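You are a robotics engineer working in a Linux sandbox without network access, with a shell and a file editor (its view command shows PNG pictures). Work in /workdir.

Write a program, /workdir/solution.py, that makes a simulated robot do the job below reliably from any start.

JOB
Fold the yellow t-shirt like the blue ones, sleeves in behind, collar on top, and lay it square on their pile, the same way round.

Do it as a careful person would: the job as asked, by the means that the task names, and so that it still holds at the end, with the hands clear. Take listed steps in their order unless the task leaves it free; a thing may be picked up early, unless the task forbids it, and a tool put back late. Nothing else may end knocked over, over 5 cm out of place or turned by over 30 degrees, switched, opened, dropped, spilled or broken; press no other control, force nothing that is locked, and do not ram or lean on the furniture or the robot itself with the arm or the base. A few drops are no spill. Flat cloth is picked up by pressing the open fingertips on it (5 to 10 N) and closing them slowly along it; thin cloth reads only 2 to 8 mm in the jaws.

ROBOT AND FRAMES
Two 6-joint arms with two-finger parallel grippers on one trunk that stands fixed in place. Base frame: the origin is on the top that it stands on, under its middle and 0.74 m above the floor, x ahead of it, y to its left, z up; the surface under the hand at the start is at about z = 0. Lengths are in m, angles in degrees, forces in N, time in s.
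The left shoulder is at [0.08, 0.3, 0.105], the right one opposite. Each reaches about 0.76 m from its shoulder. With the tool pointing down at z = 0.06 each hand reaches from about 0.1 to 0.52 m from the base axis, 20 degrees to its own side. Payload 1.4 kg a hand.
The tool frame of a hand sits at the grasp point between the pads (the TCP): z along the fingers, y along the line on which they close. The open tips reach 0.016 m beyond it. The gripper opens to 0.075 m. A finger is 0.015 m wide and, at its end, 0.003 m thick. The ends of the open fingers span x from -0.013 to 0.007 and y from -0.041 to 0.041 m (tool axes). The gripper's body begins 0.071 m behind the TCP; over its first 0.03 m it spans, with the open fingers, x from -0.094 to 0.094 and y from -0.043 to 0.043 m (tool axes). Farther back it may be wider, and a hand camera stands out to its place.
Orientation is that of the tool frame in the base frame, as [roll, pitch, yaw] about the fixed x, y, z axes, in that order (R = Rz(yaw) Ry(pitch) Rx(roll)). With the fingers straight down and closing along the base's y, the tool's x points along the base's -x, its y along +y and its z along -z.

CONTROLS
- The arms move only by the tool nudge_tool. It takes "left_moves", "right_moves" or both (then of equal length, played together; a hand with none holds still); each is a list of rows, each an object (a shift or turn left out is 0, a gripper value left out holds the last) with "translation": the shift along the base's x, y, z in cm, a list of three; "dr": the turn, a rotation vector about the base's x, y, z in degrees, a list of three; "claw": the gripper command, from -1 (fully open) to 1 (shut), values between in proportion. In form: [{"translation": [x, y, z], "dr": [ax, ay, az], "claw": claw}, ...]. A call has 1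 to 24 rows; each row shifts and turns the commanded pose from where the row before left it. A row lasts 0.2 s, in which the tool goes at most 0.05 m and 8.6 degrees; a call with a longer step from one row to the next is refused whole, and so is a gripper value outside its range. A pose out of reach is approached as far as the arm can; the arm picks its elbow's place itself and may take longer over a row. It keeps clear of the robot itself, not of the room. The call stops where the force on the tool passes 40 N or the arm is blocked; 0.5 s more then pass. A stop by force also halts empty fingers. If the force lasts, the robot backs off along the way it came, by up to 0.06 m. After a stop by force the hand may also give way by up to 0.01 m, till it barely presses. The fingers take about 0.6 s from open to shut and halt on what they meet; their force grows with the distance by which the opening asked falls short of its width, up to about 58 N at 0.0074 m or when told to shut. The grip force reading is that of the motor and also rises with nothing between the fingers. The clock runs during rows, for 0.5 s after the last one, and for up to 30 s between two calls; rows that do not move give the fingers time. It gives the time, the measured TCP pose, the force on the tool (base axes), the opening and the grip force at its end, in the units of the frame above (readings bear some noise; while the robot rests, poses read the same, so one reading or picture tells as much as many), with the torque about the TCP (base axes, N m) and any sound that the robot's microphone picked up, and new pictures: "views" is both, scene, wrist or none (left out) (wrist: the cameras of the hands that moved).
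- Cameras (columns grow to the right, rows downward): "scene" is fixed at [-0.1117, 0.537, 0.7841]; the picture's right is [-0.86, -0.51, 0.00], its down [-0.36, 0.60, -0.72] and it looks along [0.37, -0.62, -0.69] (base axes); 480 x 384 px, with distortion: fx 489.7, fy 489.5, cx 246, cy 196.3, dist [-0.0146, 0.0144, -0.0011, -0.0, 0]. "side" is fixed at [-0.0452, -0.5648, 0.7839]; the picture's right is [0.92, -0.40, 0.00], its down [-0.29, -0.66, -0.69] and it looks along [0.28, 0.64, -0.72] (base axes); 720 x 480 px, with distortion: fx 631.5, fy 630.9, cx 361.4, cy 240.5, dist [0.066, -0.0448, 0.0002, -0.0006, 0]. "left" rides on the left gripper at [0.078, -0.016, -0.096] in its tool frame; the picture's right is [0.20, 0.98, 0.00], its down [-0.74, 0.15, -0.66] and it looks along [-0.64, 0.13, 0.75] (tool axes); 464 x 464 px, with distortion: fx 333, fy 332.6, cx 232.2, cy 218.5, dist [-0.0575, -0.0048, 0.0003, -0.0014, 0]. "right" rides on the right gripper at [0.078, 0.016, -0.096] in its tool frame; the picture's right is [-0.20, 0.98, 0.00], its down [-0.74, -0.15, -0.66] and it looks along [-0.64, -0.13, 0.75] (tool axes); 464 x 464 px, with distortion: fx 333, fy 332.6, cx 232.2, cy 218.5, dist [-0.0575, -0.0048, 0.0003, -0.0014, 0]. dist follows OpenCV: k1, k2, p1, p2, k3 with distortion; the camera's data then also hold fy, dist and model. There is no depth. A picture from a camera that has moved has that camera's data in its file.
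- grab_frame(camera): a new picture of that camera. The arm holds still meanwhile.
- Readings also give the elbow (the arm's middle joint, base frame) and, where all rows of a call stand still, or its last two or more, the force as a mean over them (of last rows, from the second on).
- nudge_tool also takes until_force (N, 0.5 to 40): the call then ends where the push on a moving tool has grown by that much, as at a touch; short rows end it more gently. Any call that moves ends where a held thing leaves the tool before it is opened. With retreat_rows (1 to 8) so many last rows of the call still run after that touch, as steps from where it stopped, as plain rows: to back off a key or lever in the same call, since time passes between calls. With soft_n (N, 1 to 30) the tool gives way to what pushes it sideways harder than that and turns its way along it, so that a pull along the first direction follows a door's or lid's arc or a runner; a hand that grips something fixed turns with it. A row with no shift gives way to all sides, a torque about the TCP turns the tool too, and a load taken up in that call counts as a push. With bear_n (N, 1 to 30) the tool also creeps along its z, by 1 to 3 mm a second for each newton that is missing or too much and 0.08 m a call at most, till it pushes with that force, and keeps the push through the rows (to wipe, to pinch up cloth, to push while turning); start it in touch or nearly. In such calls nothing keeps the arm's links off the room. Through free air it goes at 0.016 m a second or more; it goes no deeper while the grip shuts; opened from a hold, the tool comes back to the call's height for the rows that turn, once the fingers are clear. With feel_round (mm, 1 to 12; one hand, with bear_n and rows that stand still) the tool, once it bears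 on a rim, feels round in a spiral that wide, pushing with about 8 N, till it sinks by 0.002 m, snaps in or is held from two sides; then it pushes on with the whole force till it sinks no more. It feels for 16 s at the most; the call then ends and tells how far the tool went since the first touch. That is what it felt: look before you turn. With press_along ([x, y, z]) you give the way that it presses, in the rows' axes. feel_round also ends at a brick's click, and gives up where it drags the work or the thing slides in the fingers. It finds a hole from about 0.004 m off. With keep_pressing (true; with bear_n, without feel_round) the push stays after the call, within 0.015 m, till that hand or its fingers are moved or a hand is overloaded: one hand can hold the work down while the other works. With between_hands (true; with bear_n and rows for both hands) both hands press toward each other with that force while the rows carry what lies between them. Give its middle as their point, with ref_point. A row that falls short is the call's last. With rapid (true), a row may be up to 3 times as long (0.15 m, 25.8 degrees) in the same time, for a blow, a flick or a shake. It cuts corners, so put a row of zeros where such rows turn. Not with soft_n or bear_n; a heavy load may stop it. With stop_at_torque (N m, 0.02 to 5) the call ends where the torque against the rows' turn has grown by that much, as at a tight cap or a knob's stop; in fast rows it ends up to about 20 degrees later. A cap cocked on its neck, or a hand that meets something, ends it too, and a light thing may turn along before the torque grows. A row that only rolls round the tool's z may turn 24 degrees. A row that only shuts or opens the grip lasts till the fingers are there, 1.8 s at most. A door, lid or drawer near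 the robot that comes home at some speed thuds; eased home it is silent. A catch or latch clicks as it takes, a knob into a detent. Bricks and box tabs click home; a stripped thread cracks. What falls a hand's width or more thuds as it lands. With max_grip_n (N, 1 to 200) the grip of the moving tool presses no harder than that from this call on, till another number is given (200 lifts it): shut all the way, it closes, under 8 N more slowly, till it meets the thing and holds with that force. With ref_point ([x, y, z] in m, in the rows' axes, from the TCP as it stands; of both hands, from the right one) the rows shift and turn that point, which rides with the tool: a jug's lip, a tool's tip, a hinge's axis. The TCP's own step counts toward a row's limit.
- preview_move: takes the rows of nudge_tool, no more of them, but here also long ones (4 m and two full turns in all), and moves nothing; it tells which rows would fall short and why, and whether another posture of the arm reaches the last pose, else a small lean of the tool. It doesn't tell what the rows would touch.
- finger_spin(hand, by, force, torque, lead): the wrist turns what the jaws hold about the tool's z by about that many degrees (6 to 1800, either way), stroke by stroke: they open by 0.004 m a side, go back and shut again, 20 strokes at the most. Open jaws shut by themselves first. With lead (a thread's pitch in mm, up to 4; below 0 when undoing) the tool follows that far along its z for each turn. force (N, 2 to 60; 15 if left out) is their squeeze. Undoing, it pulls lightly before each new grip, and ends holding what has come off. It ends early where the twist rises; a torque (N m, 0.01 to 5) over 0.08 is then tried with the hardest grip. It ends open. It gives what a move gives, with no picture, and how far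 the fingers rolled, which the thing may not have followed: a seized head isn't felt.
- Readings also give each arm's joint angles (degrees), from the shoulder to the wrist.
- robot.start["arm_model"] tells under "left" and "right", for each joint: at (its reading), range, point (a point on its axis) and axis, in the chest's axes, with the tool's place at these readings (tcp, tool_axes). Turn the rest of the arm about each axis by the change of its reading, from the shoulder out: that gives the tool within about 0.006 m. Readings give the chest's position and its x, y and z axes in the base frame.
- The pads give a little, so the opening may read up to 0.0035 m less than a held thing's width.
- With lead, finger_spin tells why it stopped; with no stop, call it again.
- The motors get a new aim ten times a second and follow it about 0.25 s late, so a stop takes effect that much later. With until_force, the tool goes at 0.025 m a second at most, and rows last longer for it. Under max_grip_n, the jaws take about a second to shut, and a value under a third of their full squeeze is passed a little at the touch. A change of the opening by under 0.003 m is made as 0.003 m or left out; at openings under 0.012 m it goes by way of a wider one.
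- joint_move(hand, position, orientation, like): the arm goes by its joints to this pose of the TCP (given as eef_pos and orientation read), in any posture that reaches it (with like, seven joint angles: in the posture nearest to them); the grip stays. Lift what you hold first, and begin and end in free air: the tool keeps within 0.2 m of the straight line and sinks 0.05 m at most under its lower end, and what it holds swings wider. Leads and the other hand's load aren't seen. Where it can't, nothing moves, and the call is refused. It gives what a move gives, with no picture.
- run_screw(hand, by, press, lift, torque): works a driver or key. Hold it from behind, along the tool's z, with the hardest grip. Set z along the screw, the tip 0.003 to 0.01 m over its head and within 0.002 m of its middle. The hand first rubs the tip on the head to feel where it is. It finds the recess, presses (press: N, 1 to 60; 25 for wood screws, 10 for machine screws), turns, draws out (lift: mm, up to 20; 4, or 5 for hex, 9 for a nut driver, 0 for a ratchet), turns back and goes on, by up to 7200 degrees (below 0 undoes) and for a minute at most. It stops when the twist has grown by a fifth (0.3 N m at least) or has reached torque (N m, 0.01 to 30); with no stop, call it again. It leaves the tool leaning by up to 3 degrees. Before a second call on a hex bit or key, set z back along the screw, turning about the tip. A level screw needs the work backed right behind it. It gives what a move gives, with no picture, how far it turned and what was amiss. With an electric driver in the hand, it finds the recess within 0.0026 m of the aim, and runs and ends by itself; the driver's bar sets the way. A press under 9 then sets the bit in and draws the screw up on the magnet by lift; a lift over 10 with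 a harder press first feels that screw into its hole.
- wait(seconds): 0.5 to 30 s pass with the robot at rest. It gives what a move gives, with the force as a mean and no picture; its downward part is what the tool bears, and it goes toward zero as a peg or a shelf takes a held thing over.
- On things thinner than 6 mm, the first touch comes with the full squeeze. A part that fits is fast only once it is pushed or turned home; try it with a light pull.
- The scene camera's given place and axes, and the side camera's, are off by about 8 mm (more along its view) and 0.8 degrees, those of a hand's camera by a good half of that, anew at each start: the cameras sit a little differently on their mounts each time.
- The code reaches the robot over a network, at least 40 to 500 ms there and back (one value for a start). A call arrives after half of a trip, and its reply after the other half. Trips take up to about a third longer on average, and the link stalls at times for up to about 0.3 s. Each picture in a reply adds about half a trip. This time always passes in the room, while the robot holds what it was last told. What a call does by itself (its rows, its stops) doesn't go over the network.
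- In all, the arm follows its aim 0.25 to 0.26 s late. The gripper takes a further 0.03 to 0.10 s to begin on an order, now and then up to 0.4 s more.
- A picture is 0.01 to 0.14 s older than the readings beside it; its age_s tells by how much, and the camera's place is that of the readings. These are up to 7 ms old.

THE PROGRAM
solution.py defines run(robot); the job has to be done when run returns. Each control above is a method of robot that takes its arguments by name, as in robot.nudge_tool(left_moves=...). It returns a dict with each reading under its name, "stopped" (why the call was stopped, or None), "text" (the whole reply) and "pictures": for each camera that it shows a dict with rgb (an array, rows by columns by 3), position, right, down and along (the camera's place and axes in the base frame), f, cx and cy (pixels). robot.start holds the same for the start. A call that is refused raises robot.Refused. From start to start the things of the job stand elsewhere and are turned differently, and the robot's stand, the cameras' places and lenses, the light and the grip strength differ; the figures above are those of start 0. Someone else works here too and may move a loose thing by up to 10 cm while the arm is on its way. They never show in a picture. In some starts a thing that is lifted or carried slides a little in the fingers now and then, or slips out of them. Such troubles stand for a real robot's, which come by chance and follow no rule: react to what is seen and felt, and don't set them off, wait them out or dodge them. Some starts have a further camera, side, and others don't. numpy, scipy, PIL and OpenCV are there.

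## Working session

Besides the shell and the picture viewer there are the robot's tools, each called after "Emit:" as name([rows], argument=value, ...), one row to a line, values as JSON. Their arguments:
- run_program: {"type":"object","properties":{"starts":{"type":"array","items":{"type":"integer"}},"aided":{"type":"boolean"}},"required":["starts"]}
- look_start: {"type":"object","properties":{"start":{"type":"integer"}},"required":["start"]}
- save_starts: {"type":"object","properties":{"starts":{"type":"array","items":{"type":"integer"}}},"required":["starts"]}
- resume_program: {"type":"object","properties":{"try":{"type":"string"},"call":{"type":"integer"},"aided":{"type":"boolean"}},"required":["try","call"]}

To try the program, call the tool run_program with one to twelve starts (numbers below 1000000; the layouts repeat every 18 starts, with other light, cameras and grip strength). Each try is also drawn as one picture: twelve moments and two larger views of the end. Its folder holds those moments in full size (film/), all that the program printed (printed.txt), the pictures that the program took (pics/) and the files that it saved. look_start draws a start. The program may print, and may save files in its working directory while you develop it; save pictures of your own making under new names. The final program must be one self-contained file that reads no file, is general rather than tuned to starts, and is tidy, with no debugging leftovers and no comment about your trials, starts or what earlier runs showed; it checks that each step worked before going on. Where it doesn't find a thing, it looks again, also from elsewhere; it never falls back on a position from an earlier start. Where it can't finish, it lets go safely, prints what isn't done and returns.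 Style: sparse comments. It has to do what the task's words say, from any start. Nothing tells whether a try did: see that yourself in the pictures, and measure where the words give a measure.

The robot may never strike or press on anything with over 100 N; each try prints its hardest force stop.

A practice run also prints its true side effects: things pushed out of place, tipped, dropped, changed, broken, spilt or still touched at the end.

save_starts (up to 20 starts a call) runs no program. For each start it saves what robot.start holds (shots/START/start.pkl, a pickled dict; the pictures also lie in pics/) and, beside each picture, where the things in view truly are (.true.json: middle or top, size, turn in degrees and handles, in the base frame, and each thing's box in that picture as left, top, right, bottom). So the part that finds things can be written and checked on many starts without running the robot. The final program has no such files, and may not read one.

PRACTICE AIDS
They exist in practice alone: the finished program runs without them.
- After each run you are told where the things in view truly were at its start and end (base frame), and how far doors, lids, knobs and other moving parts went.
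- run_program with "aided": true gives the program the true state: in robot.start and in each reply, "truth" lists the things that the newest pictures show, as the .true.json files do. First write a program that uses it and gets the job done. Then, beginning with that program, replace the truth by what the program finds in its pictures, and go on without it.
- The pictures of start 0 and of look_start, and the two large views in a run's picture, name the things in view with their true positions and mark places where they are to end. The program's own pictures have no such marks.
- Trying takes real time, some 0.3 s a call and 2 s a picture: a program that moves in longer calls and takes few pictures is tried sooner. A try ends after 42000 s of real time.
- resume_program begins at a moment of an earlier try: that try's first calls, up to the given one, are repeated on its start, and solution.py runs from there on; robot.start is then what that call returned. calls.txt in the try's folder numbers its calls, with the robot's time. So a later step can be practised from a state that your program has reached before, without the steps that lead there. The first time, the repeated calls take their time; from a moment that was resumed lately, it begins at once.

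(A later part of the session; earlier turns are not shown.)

```bash
cd /workdir; ls; wc -l src/*.py dev/x6.py dev/devlog.py; cat mk2.sh
```

```text
__pycache__
dev
mk.sh
mk2.sh
pics
runs
shots
solution.py
src
start0
v
  158 src/a_kin.py
  279 src/b_plan.py
  337 src/c_cam.py
  276 src/d_rig.py
  199 src/e_shirt.py
  116 src/f_room.py
  427 src/g_job.py
   93 dev/x6.py
   43 dev/devlog.py
 1928 total
#!/bin/sh
cd /workdir; if [ $# -gt 0 ]; then cat src/[a-y]*.py dev/devlog.py "$@" > solution.py; else cat src/*.py > solution.py; fi; python3 -m py_compile solution.py
```

```bash
cd /workdir; cat src/g_job.py
```

```text
# The job: spread the t-shirt face down, fold in both sides, fold it in half and lay it on the pile.

MOST_MOVES = 44


class Untidy(Exception):
    """The cloth doesn't lie as the next step needs it, so it has to be spread anew."""


def assignments(grasps, *later):
    """The ways to share the grasps among the hands, the easiest first."""
    stations = [([g.held for g in grasps], [g.inward for g in grasps]), *later]
    costs = {hands: sum(holding_cost(hands, *s) for s in stations)
             + sum(dist(g.held, foot(h)[:2]) for h, g in zip(hands, grasps)) for hands in choices(len(grasps))}
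    return [{h: grasps[hands.index(h)] for h in HANDS if h in hands}
            for hands in sorted(costs, key=costs.get) if costs[hands] < min(costs.values()) + 20]


def expected_pair(frame, apart, deeper=0.):
    return [Grasp(frame((x, deeper)), frame.v) for x in (-apart / 2, apart / 2)]


class Job:
    def __init__(self, robot):
        self.rig = Rig(robot)
        self.room = self.shape = self.grasps = self.kept = None
        self.place = np.array([.3, 0])
        self.anchors, self.released, self.shunned = [], [], []
        self.moves = self.misses = self.drapes = self.lays = 0

    def observe(self, radius=.28, height=None):
        rig = self.rig
        views = rig.look(dist(GRID, self.place) < radius)
        for _ in range(6):
            shape = Shape(rig, views, height)
            if shape.area < .01:
                region = rig.table
            elif len(views) == 2:
                region = shape.depth > -.04
            elif shape.hidden.sum() > 25 and len(views) < 8:
                region = morph(shape.hidden, cv2.MORPH_DILATE, .025)
            else:
                break
            views += rig.look(region, views)
        else:
            raise Unfinished('the yellow t-shirt was not found')
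        if self.follow_pile(views):
            shape = Shape(rig, views, height)
        self.shape, self.place = shape, shape.middle
        shape.deeper = .006 * min(self.misses, 2)
        shape.shun(self.shunned)
        note(self, views, shape)

    def follow_pile(self, views):
        """Measures the pile anew if enough of it shows, and looks again if it seems to have been moved."""
        rig = self.rig
        for again in (True, False):
            seen = Pile(views, rig.table, rig.pile)
            astray = (seen.mask & (abs(rig.pile.outside(GRID) - .085) < .05)).sum() * CELL ** 2 > .001
            log('PILE score %.2f' % seen.score, 'astray' * bool(astray), 'moved', rig.pile.frame.own(seen.middle), 'turn %.0f' % np.degrees(wrap(angle(seen.way) - angle(rig.pile.way))))
            if seen.score < .22 and not astray:
                return False
            if not again or seen.apart(rig.pile) < .02:
                break
            views = views + rig.look(np.minimum(seen.outside(GRID), rig.pile.outside(GRID)) < .04, views)
        rig.pile = seen
        if seen.apart(self.room.pile) > .02:
            self.room = Room(rig)
        return True

    def feasible(self, options, release):
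        """The hands, path and postures of the first option that the arms can reach."""
        for grasps, path in options:
            Q = self.rig.plan(grasps, path, release)
            if Q is not None:
                return grasps, path, Q
        return None

    def act(self, options, release=SWEEP, pace=.025, turn_back=False):
        """Carries out the first option that the arms can reach, if there is one."""
        plan = self.feasible(options, release)
        if plan is None:
            return False
        if self.moves >= MOST_MOVES:
            raise Unfinished('the t-shirt could not be folded neatly and stacked')
        self.grasps, path, Q = plan
        self.moves += 1
        self.kept = self.rig.handle(tuple(self.grasps), Q, release, pace, turn_back)
        if self.kept is None:
            self.misses += 1
            self.shunned += [g.edge for g in self.grasps.values()] * (self.misses > 1)
        else:
            self.misses, self.shunned = 0, []
            self.released = [path[-1][h][0][:2] for h in self.kept]
        return True

    def shuns(self, grasps):
        return sum(dist(g.edge, p) < .03 for g in grasps for p in self.shunned)

    # Spreading.

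    def laying_path(self, grasps, span, length, frame):
        """Lifts the cloth till it hangs free, then draws it down onto the table."""
        held = [g.held for g in grasps.values()]
        middle, half = np.mean(held, 0), (held[0] - held[-1]) / 2
        turn, jaws, twists = laying_turns(grasps, frame)
        start = frame((0, length + .02))
        top, low = length + .03 + .6 * self.rig.ground(start, .06), .05 + self.rig.ground(middle)
        stops = [(middle + (start - middle) * t ** 1.5, low + (top - low) * min(1, 1.25 * t), t)
                 for t in np.linspace(0, 1, 6)[1:]]
        stops += [(start + (frame((0, .045)) - start) * t, top + (.035 - top) * t, 1) for t in np.linspace(0, 1, 6)[1:]]
        path = []
        for m, z, t in stops:
            arm = heading(angle(half) + turn * t) * (dist(half, 0) * (1 - t) + span / 2 * t)
            path.append({h: (at(m + SIDE[h] * arm, z), rotated(g.inward, twists[h] * t)) for h, g in grasps.items()})
        return path + [{h: (at(frame((SIDE[h] * (span / 2 - .005 * (span > 0)), 0)), .01), jaws[h]) for h in grasps}]

    def lay(self, grasps, span, length, frame):
        """Lays the cloth down in this frame, if the arms can reach."""
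        if not self.act([(grasps, self.laying_path(grasps, span, length, frame))], pace=.04):
            return False
        if self.kept:
            self.place = frame((0, length / 2))
        if self.kept is not None:
            self.drapes = self.drapes + 1 if len(grasps) == len(self.kept) == 1 else 0
        return True

    def lay_out(self, grasps, span, length):
        """Lays the cloth where both hands can get at its corners."""
        frames = lay_frames()
        cost = self.room.floor(frames, lattice(max(.17, .85 * span), .01, length))
        cost += 1.5 * dist(frames((0, length / 2)), (.27, 0))
        pairs = [[(s * (span / 2 + .02), 0), (s * .115, .275)] for s in (1, -1)] if span else [[(0, 0), (0, length)]]
        for pair in pairs:
            cost += easiest(([frames(p) for p in pair], [None] * 2))
            cost += sum(self.room.crowding(frames(p), .08) for p in pair) / 4 / len(pairs)
        log('LAY', 'span %.3f cost %.1f' % (span, cost.min()))
        return any(self.lay(hands, span, length, frames[i]) for hands in assignments(grasps)
                   for i in best_frames(frames, cost + laying_cost(frames, hands, span, length), 25))

    def pinching_cost(self, found):
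        grasps = [g for g, _, _ in found]
        return easiest(([g.held for g in grasps], [g.inward for g in grasps])) + 10 * self.shuns(grasps) + sum(
            doubt + 30 * self.rig.hazard(g.edge, g.inward) ** 2
            + (2 + 3 * self.lays) * any(dist(g.edge, p) < .06 for p in self.released) for g, _, doubt in found)

    def hang_by_side(self, lie, insistence):
        """Hangs the t-shirt from one side's hem corner and cuff, and lays it down, face down if it can."""
        sites, plans = self.room.sites, []
        for s in (1, -1):
            found = [lie.grasp((name, s)) for name in ('hem', 'cuff')]
            if not all(found):
                continue
            (first, hem, _), (second, cuff, _) = found
            span, base = dist(hem, cuff) + .025, self.room.costs - self.room.costs.min() + self.pinching_cost(found)
            for (awkward, grasps), flip in product(zip((0, 12), assignments([first, second])), (1, -1)):
                shirts = Frame(sites.origin, flip * sites.u, sites.v)
                line = unit(cuff - hem) * (1 if grasps['left'] is second else -1)
                trail = across(line) * np.sign(across(line) @ (CENTRE - hem))
                frames = Frame(shirts((hem + cuff) / 2), shirts.direction(line), shirts.direction(trail))
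                cost = base + awkward + laying_cost(frames, grasps, span, .41) + insistence * (flip * lie.face() > 0)
                plans += [(cost[i], grasps, span, frames[i], [(p, shirts[i](p)) for p in (hem, cuff)], sites[i], flip)
                          for i in best_frames(frames, cost, 60)]
        for cost, grasps, span, frame, anchors, site, flip in sorted(plans, key=lambda plan: plan[0])[:12]:
            log('SIDE LAY cost %.1f span %.3f face' % (cost, span), lie.face(), 'then', flip * lie.face(), *[a[0] for a in anchors], 'site', site(CENTRE), np.degrees(angle(site.v)).round())
            if cost < 140 and self.lay(grasps, span, .41, frame):
                self.anchors = anchors * (self.kept == HANDS)
                return True
        return False

    def hang_by_pair(self, lie):
        """Hangs the t-shirt from two known points, such that one side's hem corner and cuff come to lie free."""
        options = []
        for found in combinations([g for g in map(lie.grasp, POINTS) if g], 2):
            (first, a, _), (second, b, _) = found
            normal = across(unit(b - a))
            free = max(min(exposure(POINTS[name, s][0], normal, (a - CENTRE) @ normal) for name in ('hem', 'cuff'))
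                       for s in (1, -1))
            cost = self.pinching_cost(found) + 12 * all(
                any(dist(g.edge, p) < .05 for p in self.released) for g in (first, second))
            if dist(a, b) > .22 and free > .012 and cost < 25:
                length = abs((OUTLINE - a) @ normal).max()
                options.append((cost - 100 * min(free, .05), [first, second], min(dist(a, b) + .015, .43), length))
        log('PAIR', len(options))
        return any(self.lay_out(*option[1:]) for option in sorted(options, key=lambda o: o[0])[:2])

    def hang_by_tips(self):
        """The end that hangs lowest is a corner, and what hangs lowest from a corner is the one opposite."""
        shape, released = self.shape, self.released
        cost = .3 * shape.bluntness + .004 * np.minimum(*(reach_cost(h, shape.rim) for h in HANDS))
        if len(released) == 1:
            ends = [shape.grasp(cost + s * dist(shape.rim, released[0])) for s in (1, -1)]
            length = dist(ends[0].edge, ends[1].edge)
            log('TIPS', 'length %.3f' % length)
            if length > (.35 if self.drapes > 1 else .395) and self.pinching_cost([(g, 0, 0) for g in ends]) < 30:
                if self.lay_out(ends, min(length - .003, .43), .27):
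                    return True
            if self.drapes < 3:
                cost = cost - dist(shape.rim, released[0])
            else:
                released, self.drapes = [g.edge for g in ends], 0
        if len(released) == 2:
            aside = abs((shape.rim - released[0]) @ across(unit(released[1] - released[0])))
            cost = cost - aside + sum(hinge(.12 - dist(shape.rim, p)) for p in released)
        cost = cost + 10 * (self.rig.hazard(shape.rim, shape.inward) >= 1)
        for _ in range(6):
            grasp = shape.grasp(cost)
            if cost.min() < 5 and self.lay_out([grasp], 0, .44):
                return True
            cost = cost + (dist(shape.rim, grasp.edge) < .05)
        return False

    def hang_by_middle(self):
        """Picks the cloth up with both fingers on it, which leaves what lies under it in place."""
        rig, points = self.rig, self.shape.points
        cost = .003 * np.minimum(*(reach_cost(h, points) for h in HANDS)) - lookup(self.shape.depth, points)
        p = points[(cost + hinge(.04 - abs(rig.pile.outside(points)))).argmin()]
        level = rig.ground(p) - .006 * (1 + min(self.misses, 2))
        log('MIDDLE')
        return any(self.lay_out([Grasp(p - .009 * d, d, level, 0)], 0, .4) for d in (across(unit(p)), unit(p)))

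    def spread(self):
        """Works on till the t-shirt lies flat and face down where it can be folded."""
        self.lays = 0
        while True:
            lie, self.anchors = Lie(self.shape, self.anchors), []
            log('LIE area %.3f error %.1f flap %.2f wrinkles %.0f rough %.2f size' % (self.shape.area, 1000 * lie.error, lie.flap, 1000 * self.shape.wrinkles, lie.roughness()), lie.size, 'at', lie.frame(CENTRE), np.degrees(angle(lie.frame.v)).round(), 'print', len(self.shape.print), 'face', lie.face())
            if lie.face() < 0 and lie.unfolded and lie.roughness() < 1.05 + .1 * hinge(self.lays - 1) and self.can_finish(lie):
                return lie
            known = lie.known and self.lays < 6
            if known and self.hang_by_side(lie, 80 if lie.roughness() < 1.3 else 20 + 15 * self.lays):
                self.lays += self.kept is not None
            elif known and self.hang_by_pair(lie):
                self.lays += self.lays > 0
            elif self.hang_by_tips() or self.hang_by_middle():
                self.lays = min(self.lays, 2)
            else:
                raise Unfinished('the yellow t-shirt is out of reach')
            self.observe()

    # Folding.

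    def folding_path(self, grasps, on, normal, height, arch, drag=0.):
        """Draws the grasped points some way out, then takes them over a line to their mirror images."""
        pulls = np.linspace(0, drag, 1 + round(drag / .05))[1:]
        path = [{h: (at(g.pinched + d * normal, .022), g.inward) for h, g in grasps.items()} for d in pulls]
        for t in np.linspace(0, 1, 7)[1:]:
            path.append({})
            for h, g in grasps.items():
                d, goal = (g.held - on) @ normal, mirrored(g.inward, 0, normal)
                jaws = rotated(g.inward, t * wrap(angle(goal) - angle(g.inward), np.pi)) if t < 1 else goal
                z = self.rig.ground(g.held) * (1 - t) + height + arch * d * np.sin(np.pi * t)
                path[-1][h] = at(g.held + (drag - 2 * t * d) * normal, z), jaws
        return path

    def side_tips(self, shirt, size, s, beyond):
        """Pinches at the hem corner and cuff of one side, as far as they lie beyond the line of its fold."""
        tips = [self.shape.grasp_tip(shirt(POINTS[name, s][0] * size), shirt.direction(out), .055, -.6 * s * shirt.u)
                for name, out in (('hem', (s * .75, -.66)), ('cuff', (s * .96, .27)))]
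        return [g for g in tips if s * shirt.own(g.edge)[0] > FOLD + beyond]

    def side_options(self, shirt, s, tips, height):
        on, normal = shirt((s * FOLD, 0)), s * shirt.u
        ends = [mirrored(g.held, on, normal) for g in tips], [mirrored(g.inward, 0, normal) for g in tips]
        return ((hands, self.folding_path(hands, on, normal, height, .9)) for hands in assignments(tips, ends))

    def halving_options(self, strip, length, pair):
        """Ways to fold the strip in half after which the pile can be reached, the easiest first."""
        ways = []
        for way in Halving.WAYS:
            how = Halving(strip, length, *way)
            grasps = pair(how.end, PAIR, .006 * (not how.from_hem))
            ways += [(cost + 10 * self.shuns(grasps), how, dict(zip(HANDS, grasps[::s])))
                     for s, cost in zip((1, -1), self.room.halving_costs(how))]
        for cost, how, grasps in sorted(ways, key=lambda way: way[0])[:6]:
            log('HALVING', 'hem' if how.from_hem else 'collar', how.drag, 'cost %.0f' % cost)
            carries = self.carrying_options(expected_pair(how.packet, PAIR), how.packet, PACKET[1], how.from_hem)
            if self.feasible(carries, VARIANT['carry']):
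                height = .03 if how.from_hem else .022
                yield grasps, self.folding_path(grasps, how.end((0, how.line)), -how.end.v, height, .7, how.drag)

    def can_finish(self, lie):
        """Whether the t-shirt could be folded where it lies and then be brought to the pile."""
        shirt = lie.frame
        log('FOLDING COST', self.room.folding_cost(shirt), self.room.costs.min())
        if self.room.folding_cost(shirt) > self.room.costs.min() + 60 + 15 * self.lays:
            return False
        for s in (1, -1):
            tips = self.side_tips(shirt, lie.size, s, .02)
            if len(tips) < 2 or not self.feasible(self.side_options(shirt, s, tips, .015), SWEEP):
                return False
        return bool(self.feasible(self.halving_options(shirt, STRIP, expected_pair), VARIANT['half']))

    def follow(self, shirt, kept):
        """The t-shirt's frame, shifted so that a part of its rim that wasn't handled lies on the rim again."""
        frames, moved = nearby(shirt(CENTRE), shirt.v, .04, .15)
        misfit = np.mean([np.log1p((lookup(self.shape.depth, frames(p - CENTRE)) / .006) ** 2) for p in kept], 0)
        best = (misfit + 4 * moved).argmin()
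        log('FOLLOW', shirt.own(frames.origin[best]) - CENTRE, 'turn %.2f misfit %.2f' % (frames.v[best] @ shirt.u, misfit[best]))
        if misfit[best] > 1.2:
            raise Untidy('the t-shirt has shifted')
        return upright(frames[best](-CENTRE), frames.v[best])

    def fold_side(self, shirt, size, s, height):
        for tries in range(5):
            tips = self.side_tips(shirt, size, s, .03 if tries else .02)
            if not tips:
                return shirt
            rim = shirt.own(self.shape.rim[::5])
            log('FOLD SIDE', s, [shirt.own(g.edge) for g in tips])
            if tries == 4 or not self.act(self.side_options(shirt, s, tips, height)):
                break
            self.observe(.26, .008)
            shirt = self.follow(shirt, rim[s * rim[:, 0] < .05])
        raise Untidy('a side is not folded in')

    def fold_in_half(self, way):
        for _ in range(5):
            box = Box(self.shape, way)
            log('BOX', box.size, 'filled %.2f jut %.3f wrinkles %.0f' % (box.filled, box.jut, 1000 * self.shape.wrinkles))
            options = self.halving_options(box.frame, box.size[1], self.shape.grasp_pair)
            if box.roughness((.162, box.size[1].clip(.36, .38))) > 1.6 or not self.act(options, VARIANT['half'], turn_back=True):
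                break
            log('HALF')
            collar = self.grasps['left'].inward
            if self.kept:
                self.place = np.mean(self.released, 0) - .06 * collar
            self.observe(.24, .014)
            packet = Box(self.shape, collar)
            if packet.size[1] < .3:
                return packet
        raise Untidy('the t-shirt is not folded in half')

    def fold(self, lie):
        shirt = lie.frame
        first = min((1, -1), key=lambda s: min((dist(shirt((s * .15, .15)), p) for p in self.released), default=0))
        shirt = self.fold_side(shirt, lie.size, first, .011)
        shirt = self.fold_side(shirt, lie.size, -first, .018)
        return self.fold_in_half(shirt.v)

    # Stacking.

    def carrying_path(self, grasps, packet, length, flip):
        """Peels the folded edge up till the cloth hangs free, then draws it down onto the pile."""
        pile, top, hang = self.rig.pile, Pile.HEIGHT, length - BITE
        target = upright(pile.frame((0, .003 - length / 2)), pile.way)
        held = np.array([g.pinched for g in grasps.values()])
        ends = np.array([target(packet.own(p) * (-1 if flip else 1, 1)) for p in held])
        turn, middle, end = swing(held[0] - held[1], ends[0] - ends[1]), held.mean(0), ends.mean(0)
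        lifted, start, high = middle + .8 * hang * packet.v, end + (hang + .06) * pile.way, top + hang + .035
        stops = [(middle + (lifted - middle) * t ** 1.3, .02 + (high - .02) * t, 0) for t in (.25, .5, .75, 1)]
        stops += [(lifted + (start - lifted) * t, high, t) for t in (.2, .4, .6, .8, .96, 1, 1)]
        stops += [(start + (end + .05 * pile.way - start) * t, high + (top + .045 - high) * t, 1) for t in (.33, .67, 1)]
        path = [{h: (at(m + rotated(p - middle, turn * t), z), rotated(packet.v, turn * t)) for h, p in zip(grasps, held)}
                for m, z, t in stops]
        return path + [{h: (at(p, top + .018), pile.way) for h, p in zip(grasps, ends)}]

    def carrying_options(self, grasps, packet, length, flip):
        for cost, s in sorted(zip(self.room.carrying_costs(packet, flip), (1, -1))):
            shared = dict(zip(HANDS, grasps[::s]))
            if cost < 250:
                yield shared, self.carrying_path(shared, packet, length, flip)

    def carry(self, box):
        """Takes the folded cloth to the pile, turning it over if it lies face down."""
        rig = self.rig
        for _ in range(5):
            report(self, box)
            if box.roughness(PACKET - (.01, 0)) > 1.4 or self.shape.printed and not box.shows_front():
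                break
            region = rig.pile.outside(GRID) < .05
            views = rig.look(region)
            self.follow_pile(views + rig.look(region, views))
            pairs = [self.shape.grasp_pair(box.frame, apart) for apart in (np.clip(box.size[0] - .034, PAIR, .15), PAIR - .006)]
            options = (option for pair in pairs
                       for option in self.carrying_options(pair, box.frame, box.size[1], not self.shape.printed))
            log('CARRY', not self.shape.printed)
            if not self.act(options, VARIANT['carry'], turn_back=True):
                break
            if self.kept == HANDS:
                return
            self.observe(.2, .014)
            box = Box(self.shape, box.way)
        raise Untidy('the folded t-shirt was not brought to the pile')

    def inspect(self):
        """The cloth on the pile, and a measure that is under 1 if it lies square there."""
        self.place = self.rig.pile.middle
        self.observe(.2, Pile.HEIGHT + .014)
        pile = self.rig.pile
        box = Box(self.shape, pile.way)
        turn = abs(wrap(angle(box.way) - angle(pile.way)))
        edges = abs(pile.frame.own(box.middle)) + abs(box.size * (1 + .5 * turn) - PACKET) / 2
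        report(self, box, 'mis %.2f' % max(edges.max() / .018, turn / .11))
        return box, max(edges.max() / .018, turn / .11)

    def square_up(self):
        """Shifts and turns the cloth on the pile till it lies square."""
        experiments(self)
        for tries in range(6):
            box, off = self.inspect()
            pile, rough = self.rig.pile, box.roughness(PACKET)
            if not box.shows_front() or rough > 1.3 or pile.outside(box.middle) > -.03 or off < 1 and rough > 1.1:
                break
            if off < 1 + .1 * hinge(tries - 2) and rough <= 1.1:
                return
            log('SLIDE')
            self.rig.slide(box.middle, pile.middle, wrap(angle(pile.way) - angle(box.way)), Pile.HEIGHT + .004)
        raise Untidy('the folded t-shirt does not lie neatly on the pile')

    def work(self):
        shape = Shape(self.rig, self.rig.survey())
        self.room, self.place = Room(self.rig), shape.middle if shape.area else self.place
        self.observe(.2)
        while True:
            try:
                self.carry(self.fold(self.spread()))
                return self.square_up()
            except Untidy as why:
                log('UNTIDY', why)
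                self.moves += 1
                if self.moves > MOST_MOVES - 8:
                    raise Unfinished(why)
                self.released, self.drapes = [], 0
                self.observe(.22)
```

```bash
cd /workdir; cat src/a_kin.py src/b_plan.py
```

```text
"""Spreads the yellow t-shirt, folds it and lays it on the pile of blue ones."""
from functools import lru_cache
from itertools import combinations, product

import cv2
import numpy as np
from scipy import ndimage
from scipy.optimize import least_squares, minimize
from scipy.spatial.transform import Rotation as Rot

HANDS = ('left', 'right')
SIDE = {'left': 1, 'right': -1}
UP = np.array([0, 0, 1.])


class Unfinished(Exception):
    pass


def unit(v):
    v = np.asarray(v, float)
    return v / (np.linalg.norm(v, axis=-1, keepdims=True) + 1e-12)


def dist(a, b):
    return np.linalg.norm(np.asarray(a) - b, axis=-1)


def dot(a, b):
    return (a * b).sum(-1)


def heading(a):
    return np.stack([np.cos(a), np.sin(a)], -1)


def angle(v):
    return np.arctan2(v[..., 1], v[..., 0])


def across(v):
    return np.stack([-v[..., 1], v[..., 0]], -1)


def rotated(p, a):
    c, s = np.cos(a), np.sin(a)
    return np.stack([c * p[..., 0] - s * p[..., 1], s * p[..., 0] + c * p[..., 1]], -1)


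def wrap(a, period=2 * np.pi):
    return (a + period / 2) % period - period / 2


def at(p, z=0.):
    p = np.asarray(p, float)
    return np.stack(np.broadcast_arrays(p[..., 0], p[..., 1], z), -1)


# Arm geometry. Joint angles are in degrees, without the fixed third reading.

LOW = np.array([-148, -88, 24, -88, 2, -118.])
HIGH = np.array([173, 118, 175, 88, 178, 118.])
UPPER_ARM, FOREARM, CRANK, WRIST = .264, .245, .06, .074
HAND = np.array([.044, 0, .1663])
TIP = np.array([-.003, 0, .016])
HAND_BALLS = np.array(
    [(x, s * y, z, r) for x, y, z, r in ((-.006, .028, .001, .012), (-.005, .037, -.031, .013), (-.005, .049, -.062, .013),
                                         (-.043, .034, -.062, .016), (-.08, .049, -.061, .014)) for s in (1, -1)]
    + [(-.078, 0, -.072, .024), (-.01, 0, -.07, .018), (-.043, 0, -.105, .029), (-.043, 0, -.145, .032),
       (.005, -.003, -.117, .012), (.045, -.01, -.115, .012), (.084, -.019, -.11, .014)])
ARM = len(HAND_BALLS)
RADII = np.r_[HAND_BALLS[:, 3], .029, .037, .053, .046, .046, .06, .046, .046, .046, .053, .055, .051]
BASE = np.array([.05, .122, .064])
POLE = np.array([(-.004, 0, .027, .063), (-.005, 0, .082, .042)]
                + [(-.022 * i, 0, .1 + .05 * i, min(.024 + .004 * i, .039)) for i in range(1, 10)])


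def foot(h):
    return np.array([.06, .3 * SIDE[h], .105])


def forward(h, q):
    """TCP position, tool axes, and the shoulder, elbow, two wrist centres and wrist bracket."""
    s = SIDE[h]
    q = np.radians(q)[..., None]
    out = at(heading(-s * q[..., 0, 0]))
    left = np.cross(UP, out)

    def link(a):
        return np.sin(a) * out + np.cos(a) * UP

    shoulder = foot(h) + .02 * out
    elbow = shoulder + UPPER_ARM * link(q[..., 1, :])
    a = q[..., 1, :] + q[..., 2, :]
    wrist = elbow + FOREARM * link(a) + CRANK * link(a - np.pi / 2)
    a = a + q[..., 3, :]
    palm = wrist + WRIST * link(a)
    b, c = s * (q[..., 4, :] - np.pi / 2), -s * q[..., 5, :]
    z, x = np.cos(b) * link(a) + np.sin(b) * left, link(a + np.pi / 2)
    x = np.cos(c) * x + np.sin(c) * np.cross(z, x)
    R = np.stack([x, np.cross(z, x), z], -1)
    bracket = palm + .02 * link(a) + .078 * link(a - np.pi / 2)
    return palm + R @ HAND, R, np.stack([shoulder, elbow, wrist, palm, bracket], -2)


def inverse(h, p, R):
    """Joint angles for a TCP pose; out of reach, the elbow comes out straight."""
    s, z = SIDE[h], R[..., 2]
    w = p - R @ HAND - foot(h)
    out = at(heading(angle(w)))
    b = np.arcsin(np.clip(dot(z, np.cross(UP, out)), -1, 1))
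    a = (np.arctan2(dot(z, out), z[..., 2]) + 1.2) % (2 * np.pi) - 1.2
    r, t = dot(w, out) - .02 - WRIST * np.sin(a), w[..., 2] - WRIST * np.cos(a)
    fore = np.hypot(FOREARM, CRANK)
    k = np.arccos(np.clip((r * r + t * t - UPPER_ARM ** 2 - fore ** 2) / (2 * UPPER_ARM * fore), -1, 1))
    q1 = np.arctan2(r, t) - np.arctan2(fore * np.sin(k), UPPER_ARM + fore * np.cos(k))
    q2 = k + np.arctan2(CRANK, FOREARM)
    x = np.cos(a)[..., None] * out - np.sin(a)[..., None] * UP
    c = np.arctan2(dot(R[..., 0], np.cross(z, x)), dot(R[..., 0], x))
    return np.degrees(np.stack([-s * angle(w), q1, q2, a - q1 - q2, s * b + np.pi / 2, -s * c], -1))


def slack(q):
    return np.minimum(q - LOW, HIGH - q)


def balls(h, p, R, joints):
    """Middles of the balls that stand for a hand and its arm."""
    shoulder, elbow, wrist, palm, bracket = np.moveaxis(joints, -2, 0)
    arm = [bracket, palm, wrist] + [wrist + (elbow - wrist) * t for t in (.25, .5, .75)]
    arm += [elbow + (shoulder - elbow) * t for t in (0, .28, .56, .82, 1)] + [shoulder - .06 * UP]
    hand = p[..., None, :] + (HAND_BALLS[:, :3] * (1, SIDE[h], 1)) @ np.swapaxes(R, -1, -2)
    return np.concatenate([hand, np.stack(arm, -2)], -2)


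def body(h, q):
    return balls(h, *forward(h, q))


def gaps(a, radii_a, b, radii_b):
    """For each ball of the first set, its gap to the second set."""
    squares = dot(a, a)[..., :, None] + dot(b, b)[..., None, :] - 2 * a @ np.swapaxes(b, -1, -2)
    return (np.sqrt(abs(squares)) - radii_b).min(-1) - radii_a


def gaps_between(a, b):
    return gaps(a, RADII, b, RADII)


def gap_to_bases(p):
    d = np.stack([abs(p[..., 0] - .06), abs(abs(p[..., 1]) - .3), p[..., 2]], -1) - BASE
    return dist(np.maximum(d, 0), 0) + np.minimum(d.max(-1), 0)


def gaps_to_body(a):
    hand, radii = a[..., :ARM + 1, :], RADII[:ARM + 1]
    return np.concatenate([gaps(a[..., :ARM + 6, :], RADII[:ARM + 6], POLE[:, :3], POLE[:, 3]),
                           gaps(hand, radii, a[..., ARM + 7:, :], RADII[ARM + 7:]), gap_to_bases(hand) - radii], -1)


# Motion planning. A move is a list of key poses for both hands, solved together in joint space.

PARKED = np.array([-25, -35, 100, 60, 90, 0.])
MARGIN = .011
# Weights on the fingertips' place, on the jaws' being level, on their direction and on the fingers' lean; then a pinch's mark.
LOOSE, RELEASE, PINCH = range(3)
APART = np.array([(200, 2, 2, 1, 0), (1e3, 15, 4, 2, 0), (1e3, 50, 4, 2, 1)])
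SIDE_BY_SIDE = np.array([(300, 2, 3, 2, 0), (1e3, 1, 4, 3, 0), (1e3, 50, 3, 3, 1)])
PAIR = .126


def key(tip=None, jaws=None, weights=APART[LOOSE], lean=-UP, floor=-1., give=1e3):
    """Fingertip place, closing direction and finger direction wanted of a hand, with their weights."""
    weights = weights * (tip is not None) * (1, 1, jaws is not None, 1, 1)
    return np.r_[UP if tip is None else tip, (1, 0) if jaws is None else unit(jaws), unit(lean), weights, floor, 1 / give]


def idle():
    return key(floor=.14, give=25)


def hinge(x):
    return np.maximum(x, 0)


def leaning(R):
    return np.arccos(np.clip(-R[..., 2, 2], -1, 1))


def aimed(p, R, k):
    """The fingertips' place; a twisted pinch catches the cloth to one side of it."""
    y, jaws = R[..., :2, 1], k[..., 3:5]
    return p + R @ TIP + at(.014 * (k[..., 12] * dot(y, jaws) * dot(y, across(jaws)))[..., None] * across(jaws))


def aim_errors(q, R, k):
    y = R[..., 1]
    turned = np.stack([k[..., 9] * y[..., 2], k[..., 10] * dot(y[..., :2], across(k[..., 3:5])),
                       k[..., 12] * 30 * hinge(leaning(R) - .42), hinge(50 - q[..., 2]) / 10], -1)
    return np.concatenate([turned, k[..., 11:12] * (R[..., 2] - k[..., 5:8]), hinge(8 - slack(q))], -1)


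def arm_errors(h, q, k, ground):
    p, R, joints = forward(h, q)
    tip, bulk, radii = aimed(p, R, k), balls(h, p, R, joints)[..., 4:ARM + 3, :], RADII[4:ARM + 3]
    low = ground(bulk[..., :2], radii + .01) + radii + .016 - bulk[..., 2]
    errors = [k[..., 8:9] * (tip - k[..., :3]), aim_errors(q, R, k), 200 * hinge(k[..., 13:14] - tip[..., 2:]),
              (q - PARKED) * k[..., 14:], 300 * hinge(low),
              300 * hinge(.04 - dot(joints[..., 3, :] - foot(h), unit(joints[..., 0, :] - foot(h))))[..., None]]
    return np.concatenate(errors, -1)


def own_gaps(rig, Q):
    """The robot's gaps to itself: the lesser of the true ones and of those that it reckons from its readings."""
    a, b = map(body, HANDS, np.split(np.array([Q, Q - rig.offsets()]), 2, -1))
    return np.concatenate([gaps_to_body(a), gaps_to_body(b), gaps_between(a, b)], -1).min(0)


def clearance(rig, Q):
    return min(own_gaps(rig, Q).min(), slack(np.reshape([Q, Q - rig.offsets()], (-1, 6))).min() / 200)


def refine(rig, Q, keys, ends=(None, None), stride=35, wider=0.):
    """Levenberg-Marquardt on all key poses at once. Q is keys by 12 joint angles."""
    n = len(Q)
    steps = np.diff(np.eye(n + 2), axis=0)[(ends[0] is None):n + 1 - (ends[1] is None)] / stride
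    pads = [np.zeros(12) if e is None else e for e in ends]

    def errors(Q):
        arms = [arm_errors(h, q, keys[h], rig.ground) for h, q in zip(HANDS, np.split(Q, 2, -1))]
        return np.concatenate([*arms, 400 * hinge(rig.margin + wider - own_gaps(rig, Q))], -1)

    def jerks(Q):
        return steps @ np.vstack([pads[0], Q, pads[1]])

    def total(Q):
        return (errors(Q) ** 2).sum() + (jerks(Q) ** 2).sum()

    smooth = np.kron(steps[:, 1:-1].T @ steps[:, 1:-1], np.eye(12))
    cost, damping = total(Q), .01
    for _ in range(25):
        e = errors(Q + np.vstack([np.zeros(12), .02 * np.eye(12)])[:, None])
        J = (e[1:] - e[0]).transpose(1, 0, 2) / .02
        H = smooth.copy()
        for i in range(n):
            H[12 * i:12 * i + 12, 12 * i:12 * i + 12] += J[i] @ J[i].T
        slope = (np.einsum('nij,nj->ni', J, e[0]) + steps[:, 1:-1].T @ jerks(Q)).ravel()
        for _ in range(7):
            trial = Q - np.linalg.solve(H + damping * np.eye(12 * n), slope).reshape(n, 12)
            gain = cost - total(trial)
            if gain > 0:
                Q, cost, damping = trial, cost - gain, damping / 4
                break
            damping *= 5
        if gain < .002 * cost and damping < .01 or gain <= 0:
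            break
    return Q, cost


def tool_axes(jaws, tilt, lean=0., towards=None):
    """Fingers down and closing along the azimuth `jaws`, tilted about that line, then leant towards a heading."""
    y = at(heading(jaws))
    z = np.sin(tilt)[..., None] * np.cross(y, UP) - np.cos(tilt)[..., None] * UP
    R = np.stack([np.cross(y, z), np.broadcast_to(y, z.shape), z], -1)
    return R if towards is None else Rot.from_rotvec(lean[:, None] * np.cross(towards, UP)).as_matrix() @ R


def guesses(h, keys, twist):
    """Rough joint paths for one hand, one for each way round of the jaws."""
    keys = [np.r_[k[:3], heading(angle(k[3:5]) + twist), k[5:]] for k in keys]
    turn, tilt, lean = np.radians(list(product(range(-90, 91, 30), range(-50, 81, 10), range(0, 81, 16)))).T
    found = []
    for flip in (0, np.pi):
        path, total = [], 0
        for k in keys:
            if not k[8]:
                path.append(PARKED)
                continue
            out = unit(at(k[:2] - foot(h)[:2]))
            R = tool_axes((angle(k[3:5]) if k[10] else angle(out) + np.pi / 2) + flip + turn, tilt, lean, out)
            q = inverse(h, k[:3] - R @ TIP, R)
            step = abs(q - path[-1]) if path else 35 * turn[:, None]
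            cost = (aim_errors(q, R, k) ** 2).sum(-1) + ((step / 35) ** 2 + (hinge(step - 60) / 4) ** 2).sum(-1)
            path.append(q[cost.argmin()])
            total += cost.min()
        found.append((total, np.clip(path, LOW, HIGH)))
    return [path for total, path in found if total < min(f[0] for f in found) + 60]


def solve(rig, keys, fine=(), close=False):
    """Postures for the keys of one hand or both, and those keys, with one more halfway to each that `fine` lists."""
    n = len(next(iter(keys.values())))
    for ks in keys.values():
        for a, b in zip(ks, ks[1:]):
            b[3:5] *= 1 if a[3:5] @ b[3:5] >= 0 else -1
    twists, stride = ((0, .5, -.5), 15) if close else ((0,), 30)
    starts = [np.hstack(pair) for twist in twists for pair in product(
        *(guesses(h, keys[h], twist) if h in keys else [np.tile(PARKED, (n, 1))] for h in HANDS))]
    keys = {h: np.array(keys.get(h, [idle()] * n)) for h in HANDS}
    found = sorted((refine(rig, Q, keys, stride=stride) for Q in starts), key=lambda f: f[1])[:3]
    if len(fine):
        keys = {h: halved(k, fine) for h, k in keys.items()}
        found = [refine(rig, halved(Q, fine), keys, stride=.7 * stride) for Q, _ in found]
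    Q, cost = min(found, key=lambda f: f[1] + 4e4 * hinge(.005 - clearance(rig, between(f[0]))))
    return Q, keys, cost


def halved(rows, fine):
    return np.insert(rows, fine, (rows[fine - 1] + rows[fine]) / 2, 0)


def between(Q):
    return np.linspace(Q, Q[np.r_[1:len(Q), -1]], 4, endpoint=False)


def tips(Q):
    poses = [forward(h, Q[..., 6 * i:6 * i + 6]) for i, h in enumerate(HANDS)]
    return np.stack([p + R @ TIP for p, R, _ in poses], -2)


def transit(rig, start, end):
    """A clear joint path between two postures in free air."""
    n = int(abs(end - start).max() / 14) + 3
    t = np.linspace(0, 1, n + 2)[1:-1, None]
    heights = np.minimum(tips(start)[:, 2], tips(end)[:, 2])
    keys = {h: np.array([key(floor=min(z, .14))] * n) for h, z in zip(HANDS, heights)}
    found = []
    for detours in ((0, 0), (.5, .5), (.8, 0), (0, .8)):
        bulge = np.repeat(detours, 6) * np.sin(np.pi * t)
        Q = (start + (end - start) * t) * (1 - bulge) + np.tile(PARKED, 2) * bulge
        Q, cost = refine(rig, Q, keys, (start, end), 20, .004)
        lack = hinge(min(.007, clearance(rig, np.array([start, end]))) - clearance(rig, between(np.vstack([start, Q, end]))))
        found.append((cost + 4e4 * lack, Q))
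        if lack < .001:
            break
    return np.vstack([min(found, key=lambda f: f[0])[1], end])


def reach_table():
    """How awkward a level pinch is, by distance from the arm's foot and by the jaws' angle to that line."""
    r, jaws, tilt = np.meshgrid(np.arange(0, 1, .01), np.radians(np.arange(0, 181, 10)),
                                np.radians(np.arange(-28, 37, 4)), indexing='ij')
    cost = 99.
    for turn, flip in product((0, -.3, .3, -.6, .6), (0, np.pi)):
        R = tool_axes(jaws + turn + flip, tilt)
        q = inverse('left', at(foot('left')[:2] + r[..., None] * (1, 0)) - R @ TIP, R)
        awkward = (tilt / .65) ** 2 + 4 * turn ** 2 + hinge(8 - slack(q).min(-1)) / 2
        awkward[:26] += (hinge(MARGIN - gaps_to_body(body('left', q[:26])).min(-1)) / .006) ** 2
        cost = np.minimum(cost, awkward.min(-1))
    r = r[..., 0]
    return cost + (hinge(.2 - r) / .06) ** 2 + (hinge(r - .57) / .025) ** 2


REACH = reach_table()


def reach_cost(h, p, jaws=None):
    out = p - foot(h)[:2]
    turn = 90 + 0 * p[..., 0] if jaws is None else np.degrees(angle(jaws) - angle(out)) % 180
    cost = REACH[np.round(dist(out, 0) * 100).astype(int).clip(0, 99), np.round(turn / 10).astype(int)]
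    cramped = hinge(.165 - dist(p, 0)) / .018, hinge(.08 - p[..., 0]) / .025, hinge(.065 - gap_to_bases(at(p))) / .01
    return cost + sum(c ** 2 for c in cramped)


def crossing_cost(left, right):
    """Grows as the arms, reaching for these two places, come in each other's way."""
    def gap(p, a, b):
        return dist(p, a + (b - a) * np.clip(dot(p - a, b - a) / (dot(b - a, b - a) + 1e-9), 0, 1)[..., None])

    a, b = foot('left')[:2], foot('right')[:2]
    cost = 50 * ((angle(left - a) < angle(right - a)) & (angle(right - b) > angle(left - b)))
    for p, arm in ((left, (b, right)), (right, (a, left))):
        apart = gap(p, *arm)
        cost = cost + np.maximum(hinge(np.clip(.75 * dist(left, right), .08, .16) - apart) / .015,
                                 hinge(.126 + .44 * hinge(dist(*arm) - .43) - apart) / .036) ** 2
    return cost


def holding_cost(hands, places, jaws):
    """Cost of holding one or two places with these hands."""
    cost = sum(reach_cost(*part) for part in zip(hands, places, jaws))
    return cost + (crossing_cost(*(places[hands.index(h)] for h in HANDS)) if len(hands) == 2 else 0)


def choices(count):
    return [HANDS, HANDS[::-1]] if count == 2 else [(h,) for h in HANDS]


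def easiest(*stations):
    """Least cost of taking the same hands through stations of (places, jaws)."""
    return np.minimum(*(sum(holding_cost(hands, *s) for s in stations) for hands in choices(len(stations[0][0]))))


def wrist_turn(h, start, jaws, end, turn):
    """Cost of the wrist's roll for turning the jaws by an angle on the way between two places."""
    bearings = [angle(p - foot(h)[:2]) for p in (start, end)]
    first, roll = wrap(angle(jaws) - bearings[0] + np.pi / 2, np.pi), turn - wrap(bearings[1] - bearings[0])
    most = np.min([np.maximum(abs(first + a), abs(first + a + roll)) for a in (-np.pi, 0, np.pi)], 0)
    return (hinge(most - 1.8) / .1) ** 2


PAIR_PLACES = np.stack(np.meshgrid(np.arange(.08, .63, .02), np.arange(-.44, .45, .02), indexing='ij'), -1)


@lru_cache
def pair_table():
    """How awkward two pinches side by side are, by the way that the pair faces and by its middle."""
    twist, tilt, flip = np.radians(list(product(range(-36, 37, 12), (-42, -30, -20, -10, 0, 10, 20, 30, 42), (0, 180)))).T
    ranks, table = np.unique(np.geomspace(1, 3000, 60).astype(int)) - 1, np.full((24, *PAIR_PLACES.shape[:2]), 99.)
    for i in range(10):
        way = heading(np.radians(15 * i))
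        k, R = key(UP, way, SIDE_BY_SIDE[PINCH]), tool_axes(angle(way) + twist + flip, tilt)
        poses = {h: at(s * PAIR / 2 * across(way)) - aimed(0, R, k) for h, s in SIDE.items()}
        a, b = (balls(h, poses[h], R, np.zeros((len(R), 5, 3)))[:, :ARM] for h in HANDS)
        m, n = np.nonzero([gaps(one, RADII[:ARM], b, RADII[:ARM]).min(-1) > MARGIN - .002 for one in a])
        for j, row in enumerate(at(PAIR_PLACES)[:, :, None]):
            costs, bodies, axes = [], [], np.broadcast_to(R, (len(row), *R.shape))
            for h in HANDS:
                q = inverse(h, row + poses[h], R)
                cost, parts = (aim_errors(q, axes, k) ** 2).sum(-1) + hinge(36 - q[..., 2]) ** 2, body(h, q)
                cost[cost < 99] += (hinge(MARGIN - gaps_to_body(parts[cost < 99]).min(-1)) / .002) ** 2
                costs.append(cost)
                bodies.append(parts)
            cost = costs[0][:, m] + costs[1][:, n]
            live = np.nonzero(cost.min(1) < 99)[0][:, None]
            best = np.argsort(cost[live[:, 0]])[:, ranks]
            gap = gaps_between(bodies[0][live, m[best]], bodies[1][live, n[best]]).min(-1)
            table[i, j, live[:, 0]] = (cost[live, best] + (hinge(MARGIN - gap) / .002) ** 2).min(-1).clip(0, 99)
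        table[-i] = table[i, :, ::-1]
    return np.pad(table, ((0, 1), (0, 0), (0, 0)), 'wrap')


def pair_cost(middle, way):
    """Cost of holding side by side, with the left hand on the left as seen along `way`."""
    index = [np.degrees(angle(way)) % 360 / 15, *np.moveaxis((middle - PAIR_PLACES[0, 0]) / .02, -1, 0)]
    index = np.array(np.broadcast_arrays(*index))
    return ndimage.map_coordinates(pair_table(), index.reshape(3, -1), order=1, cval=99).reshape(index.shape[1:])
```

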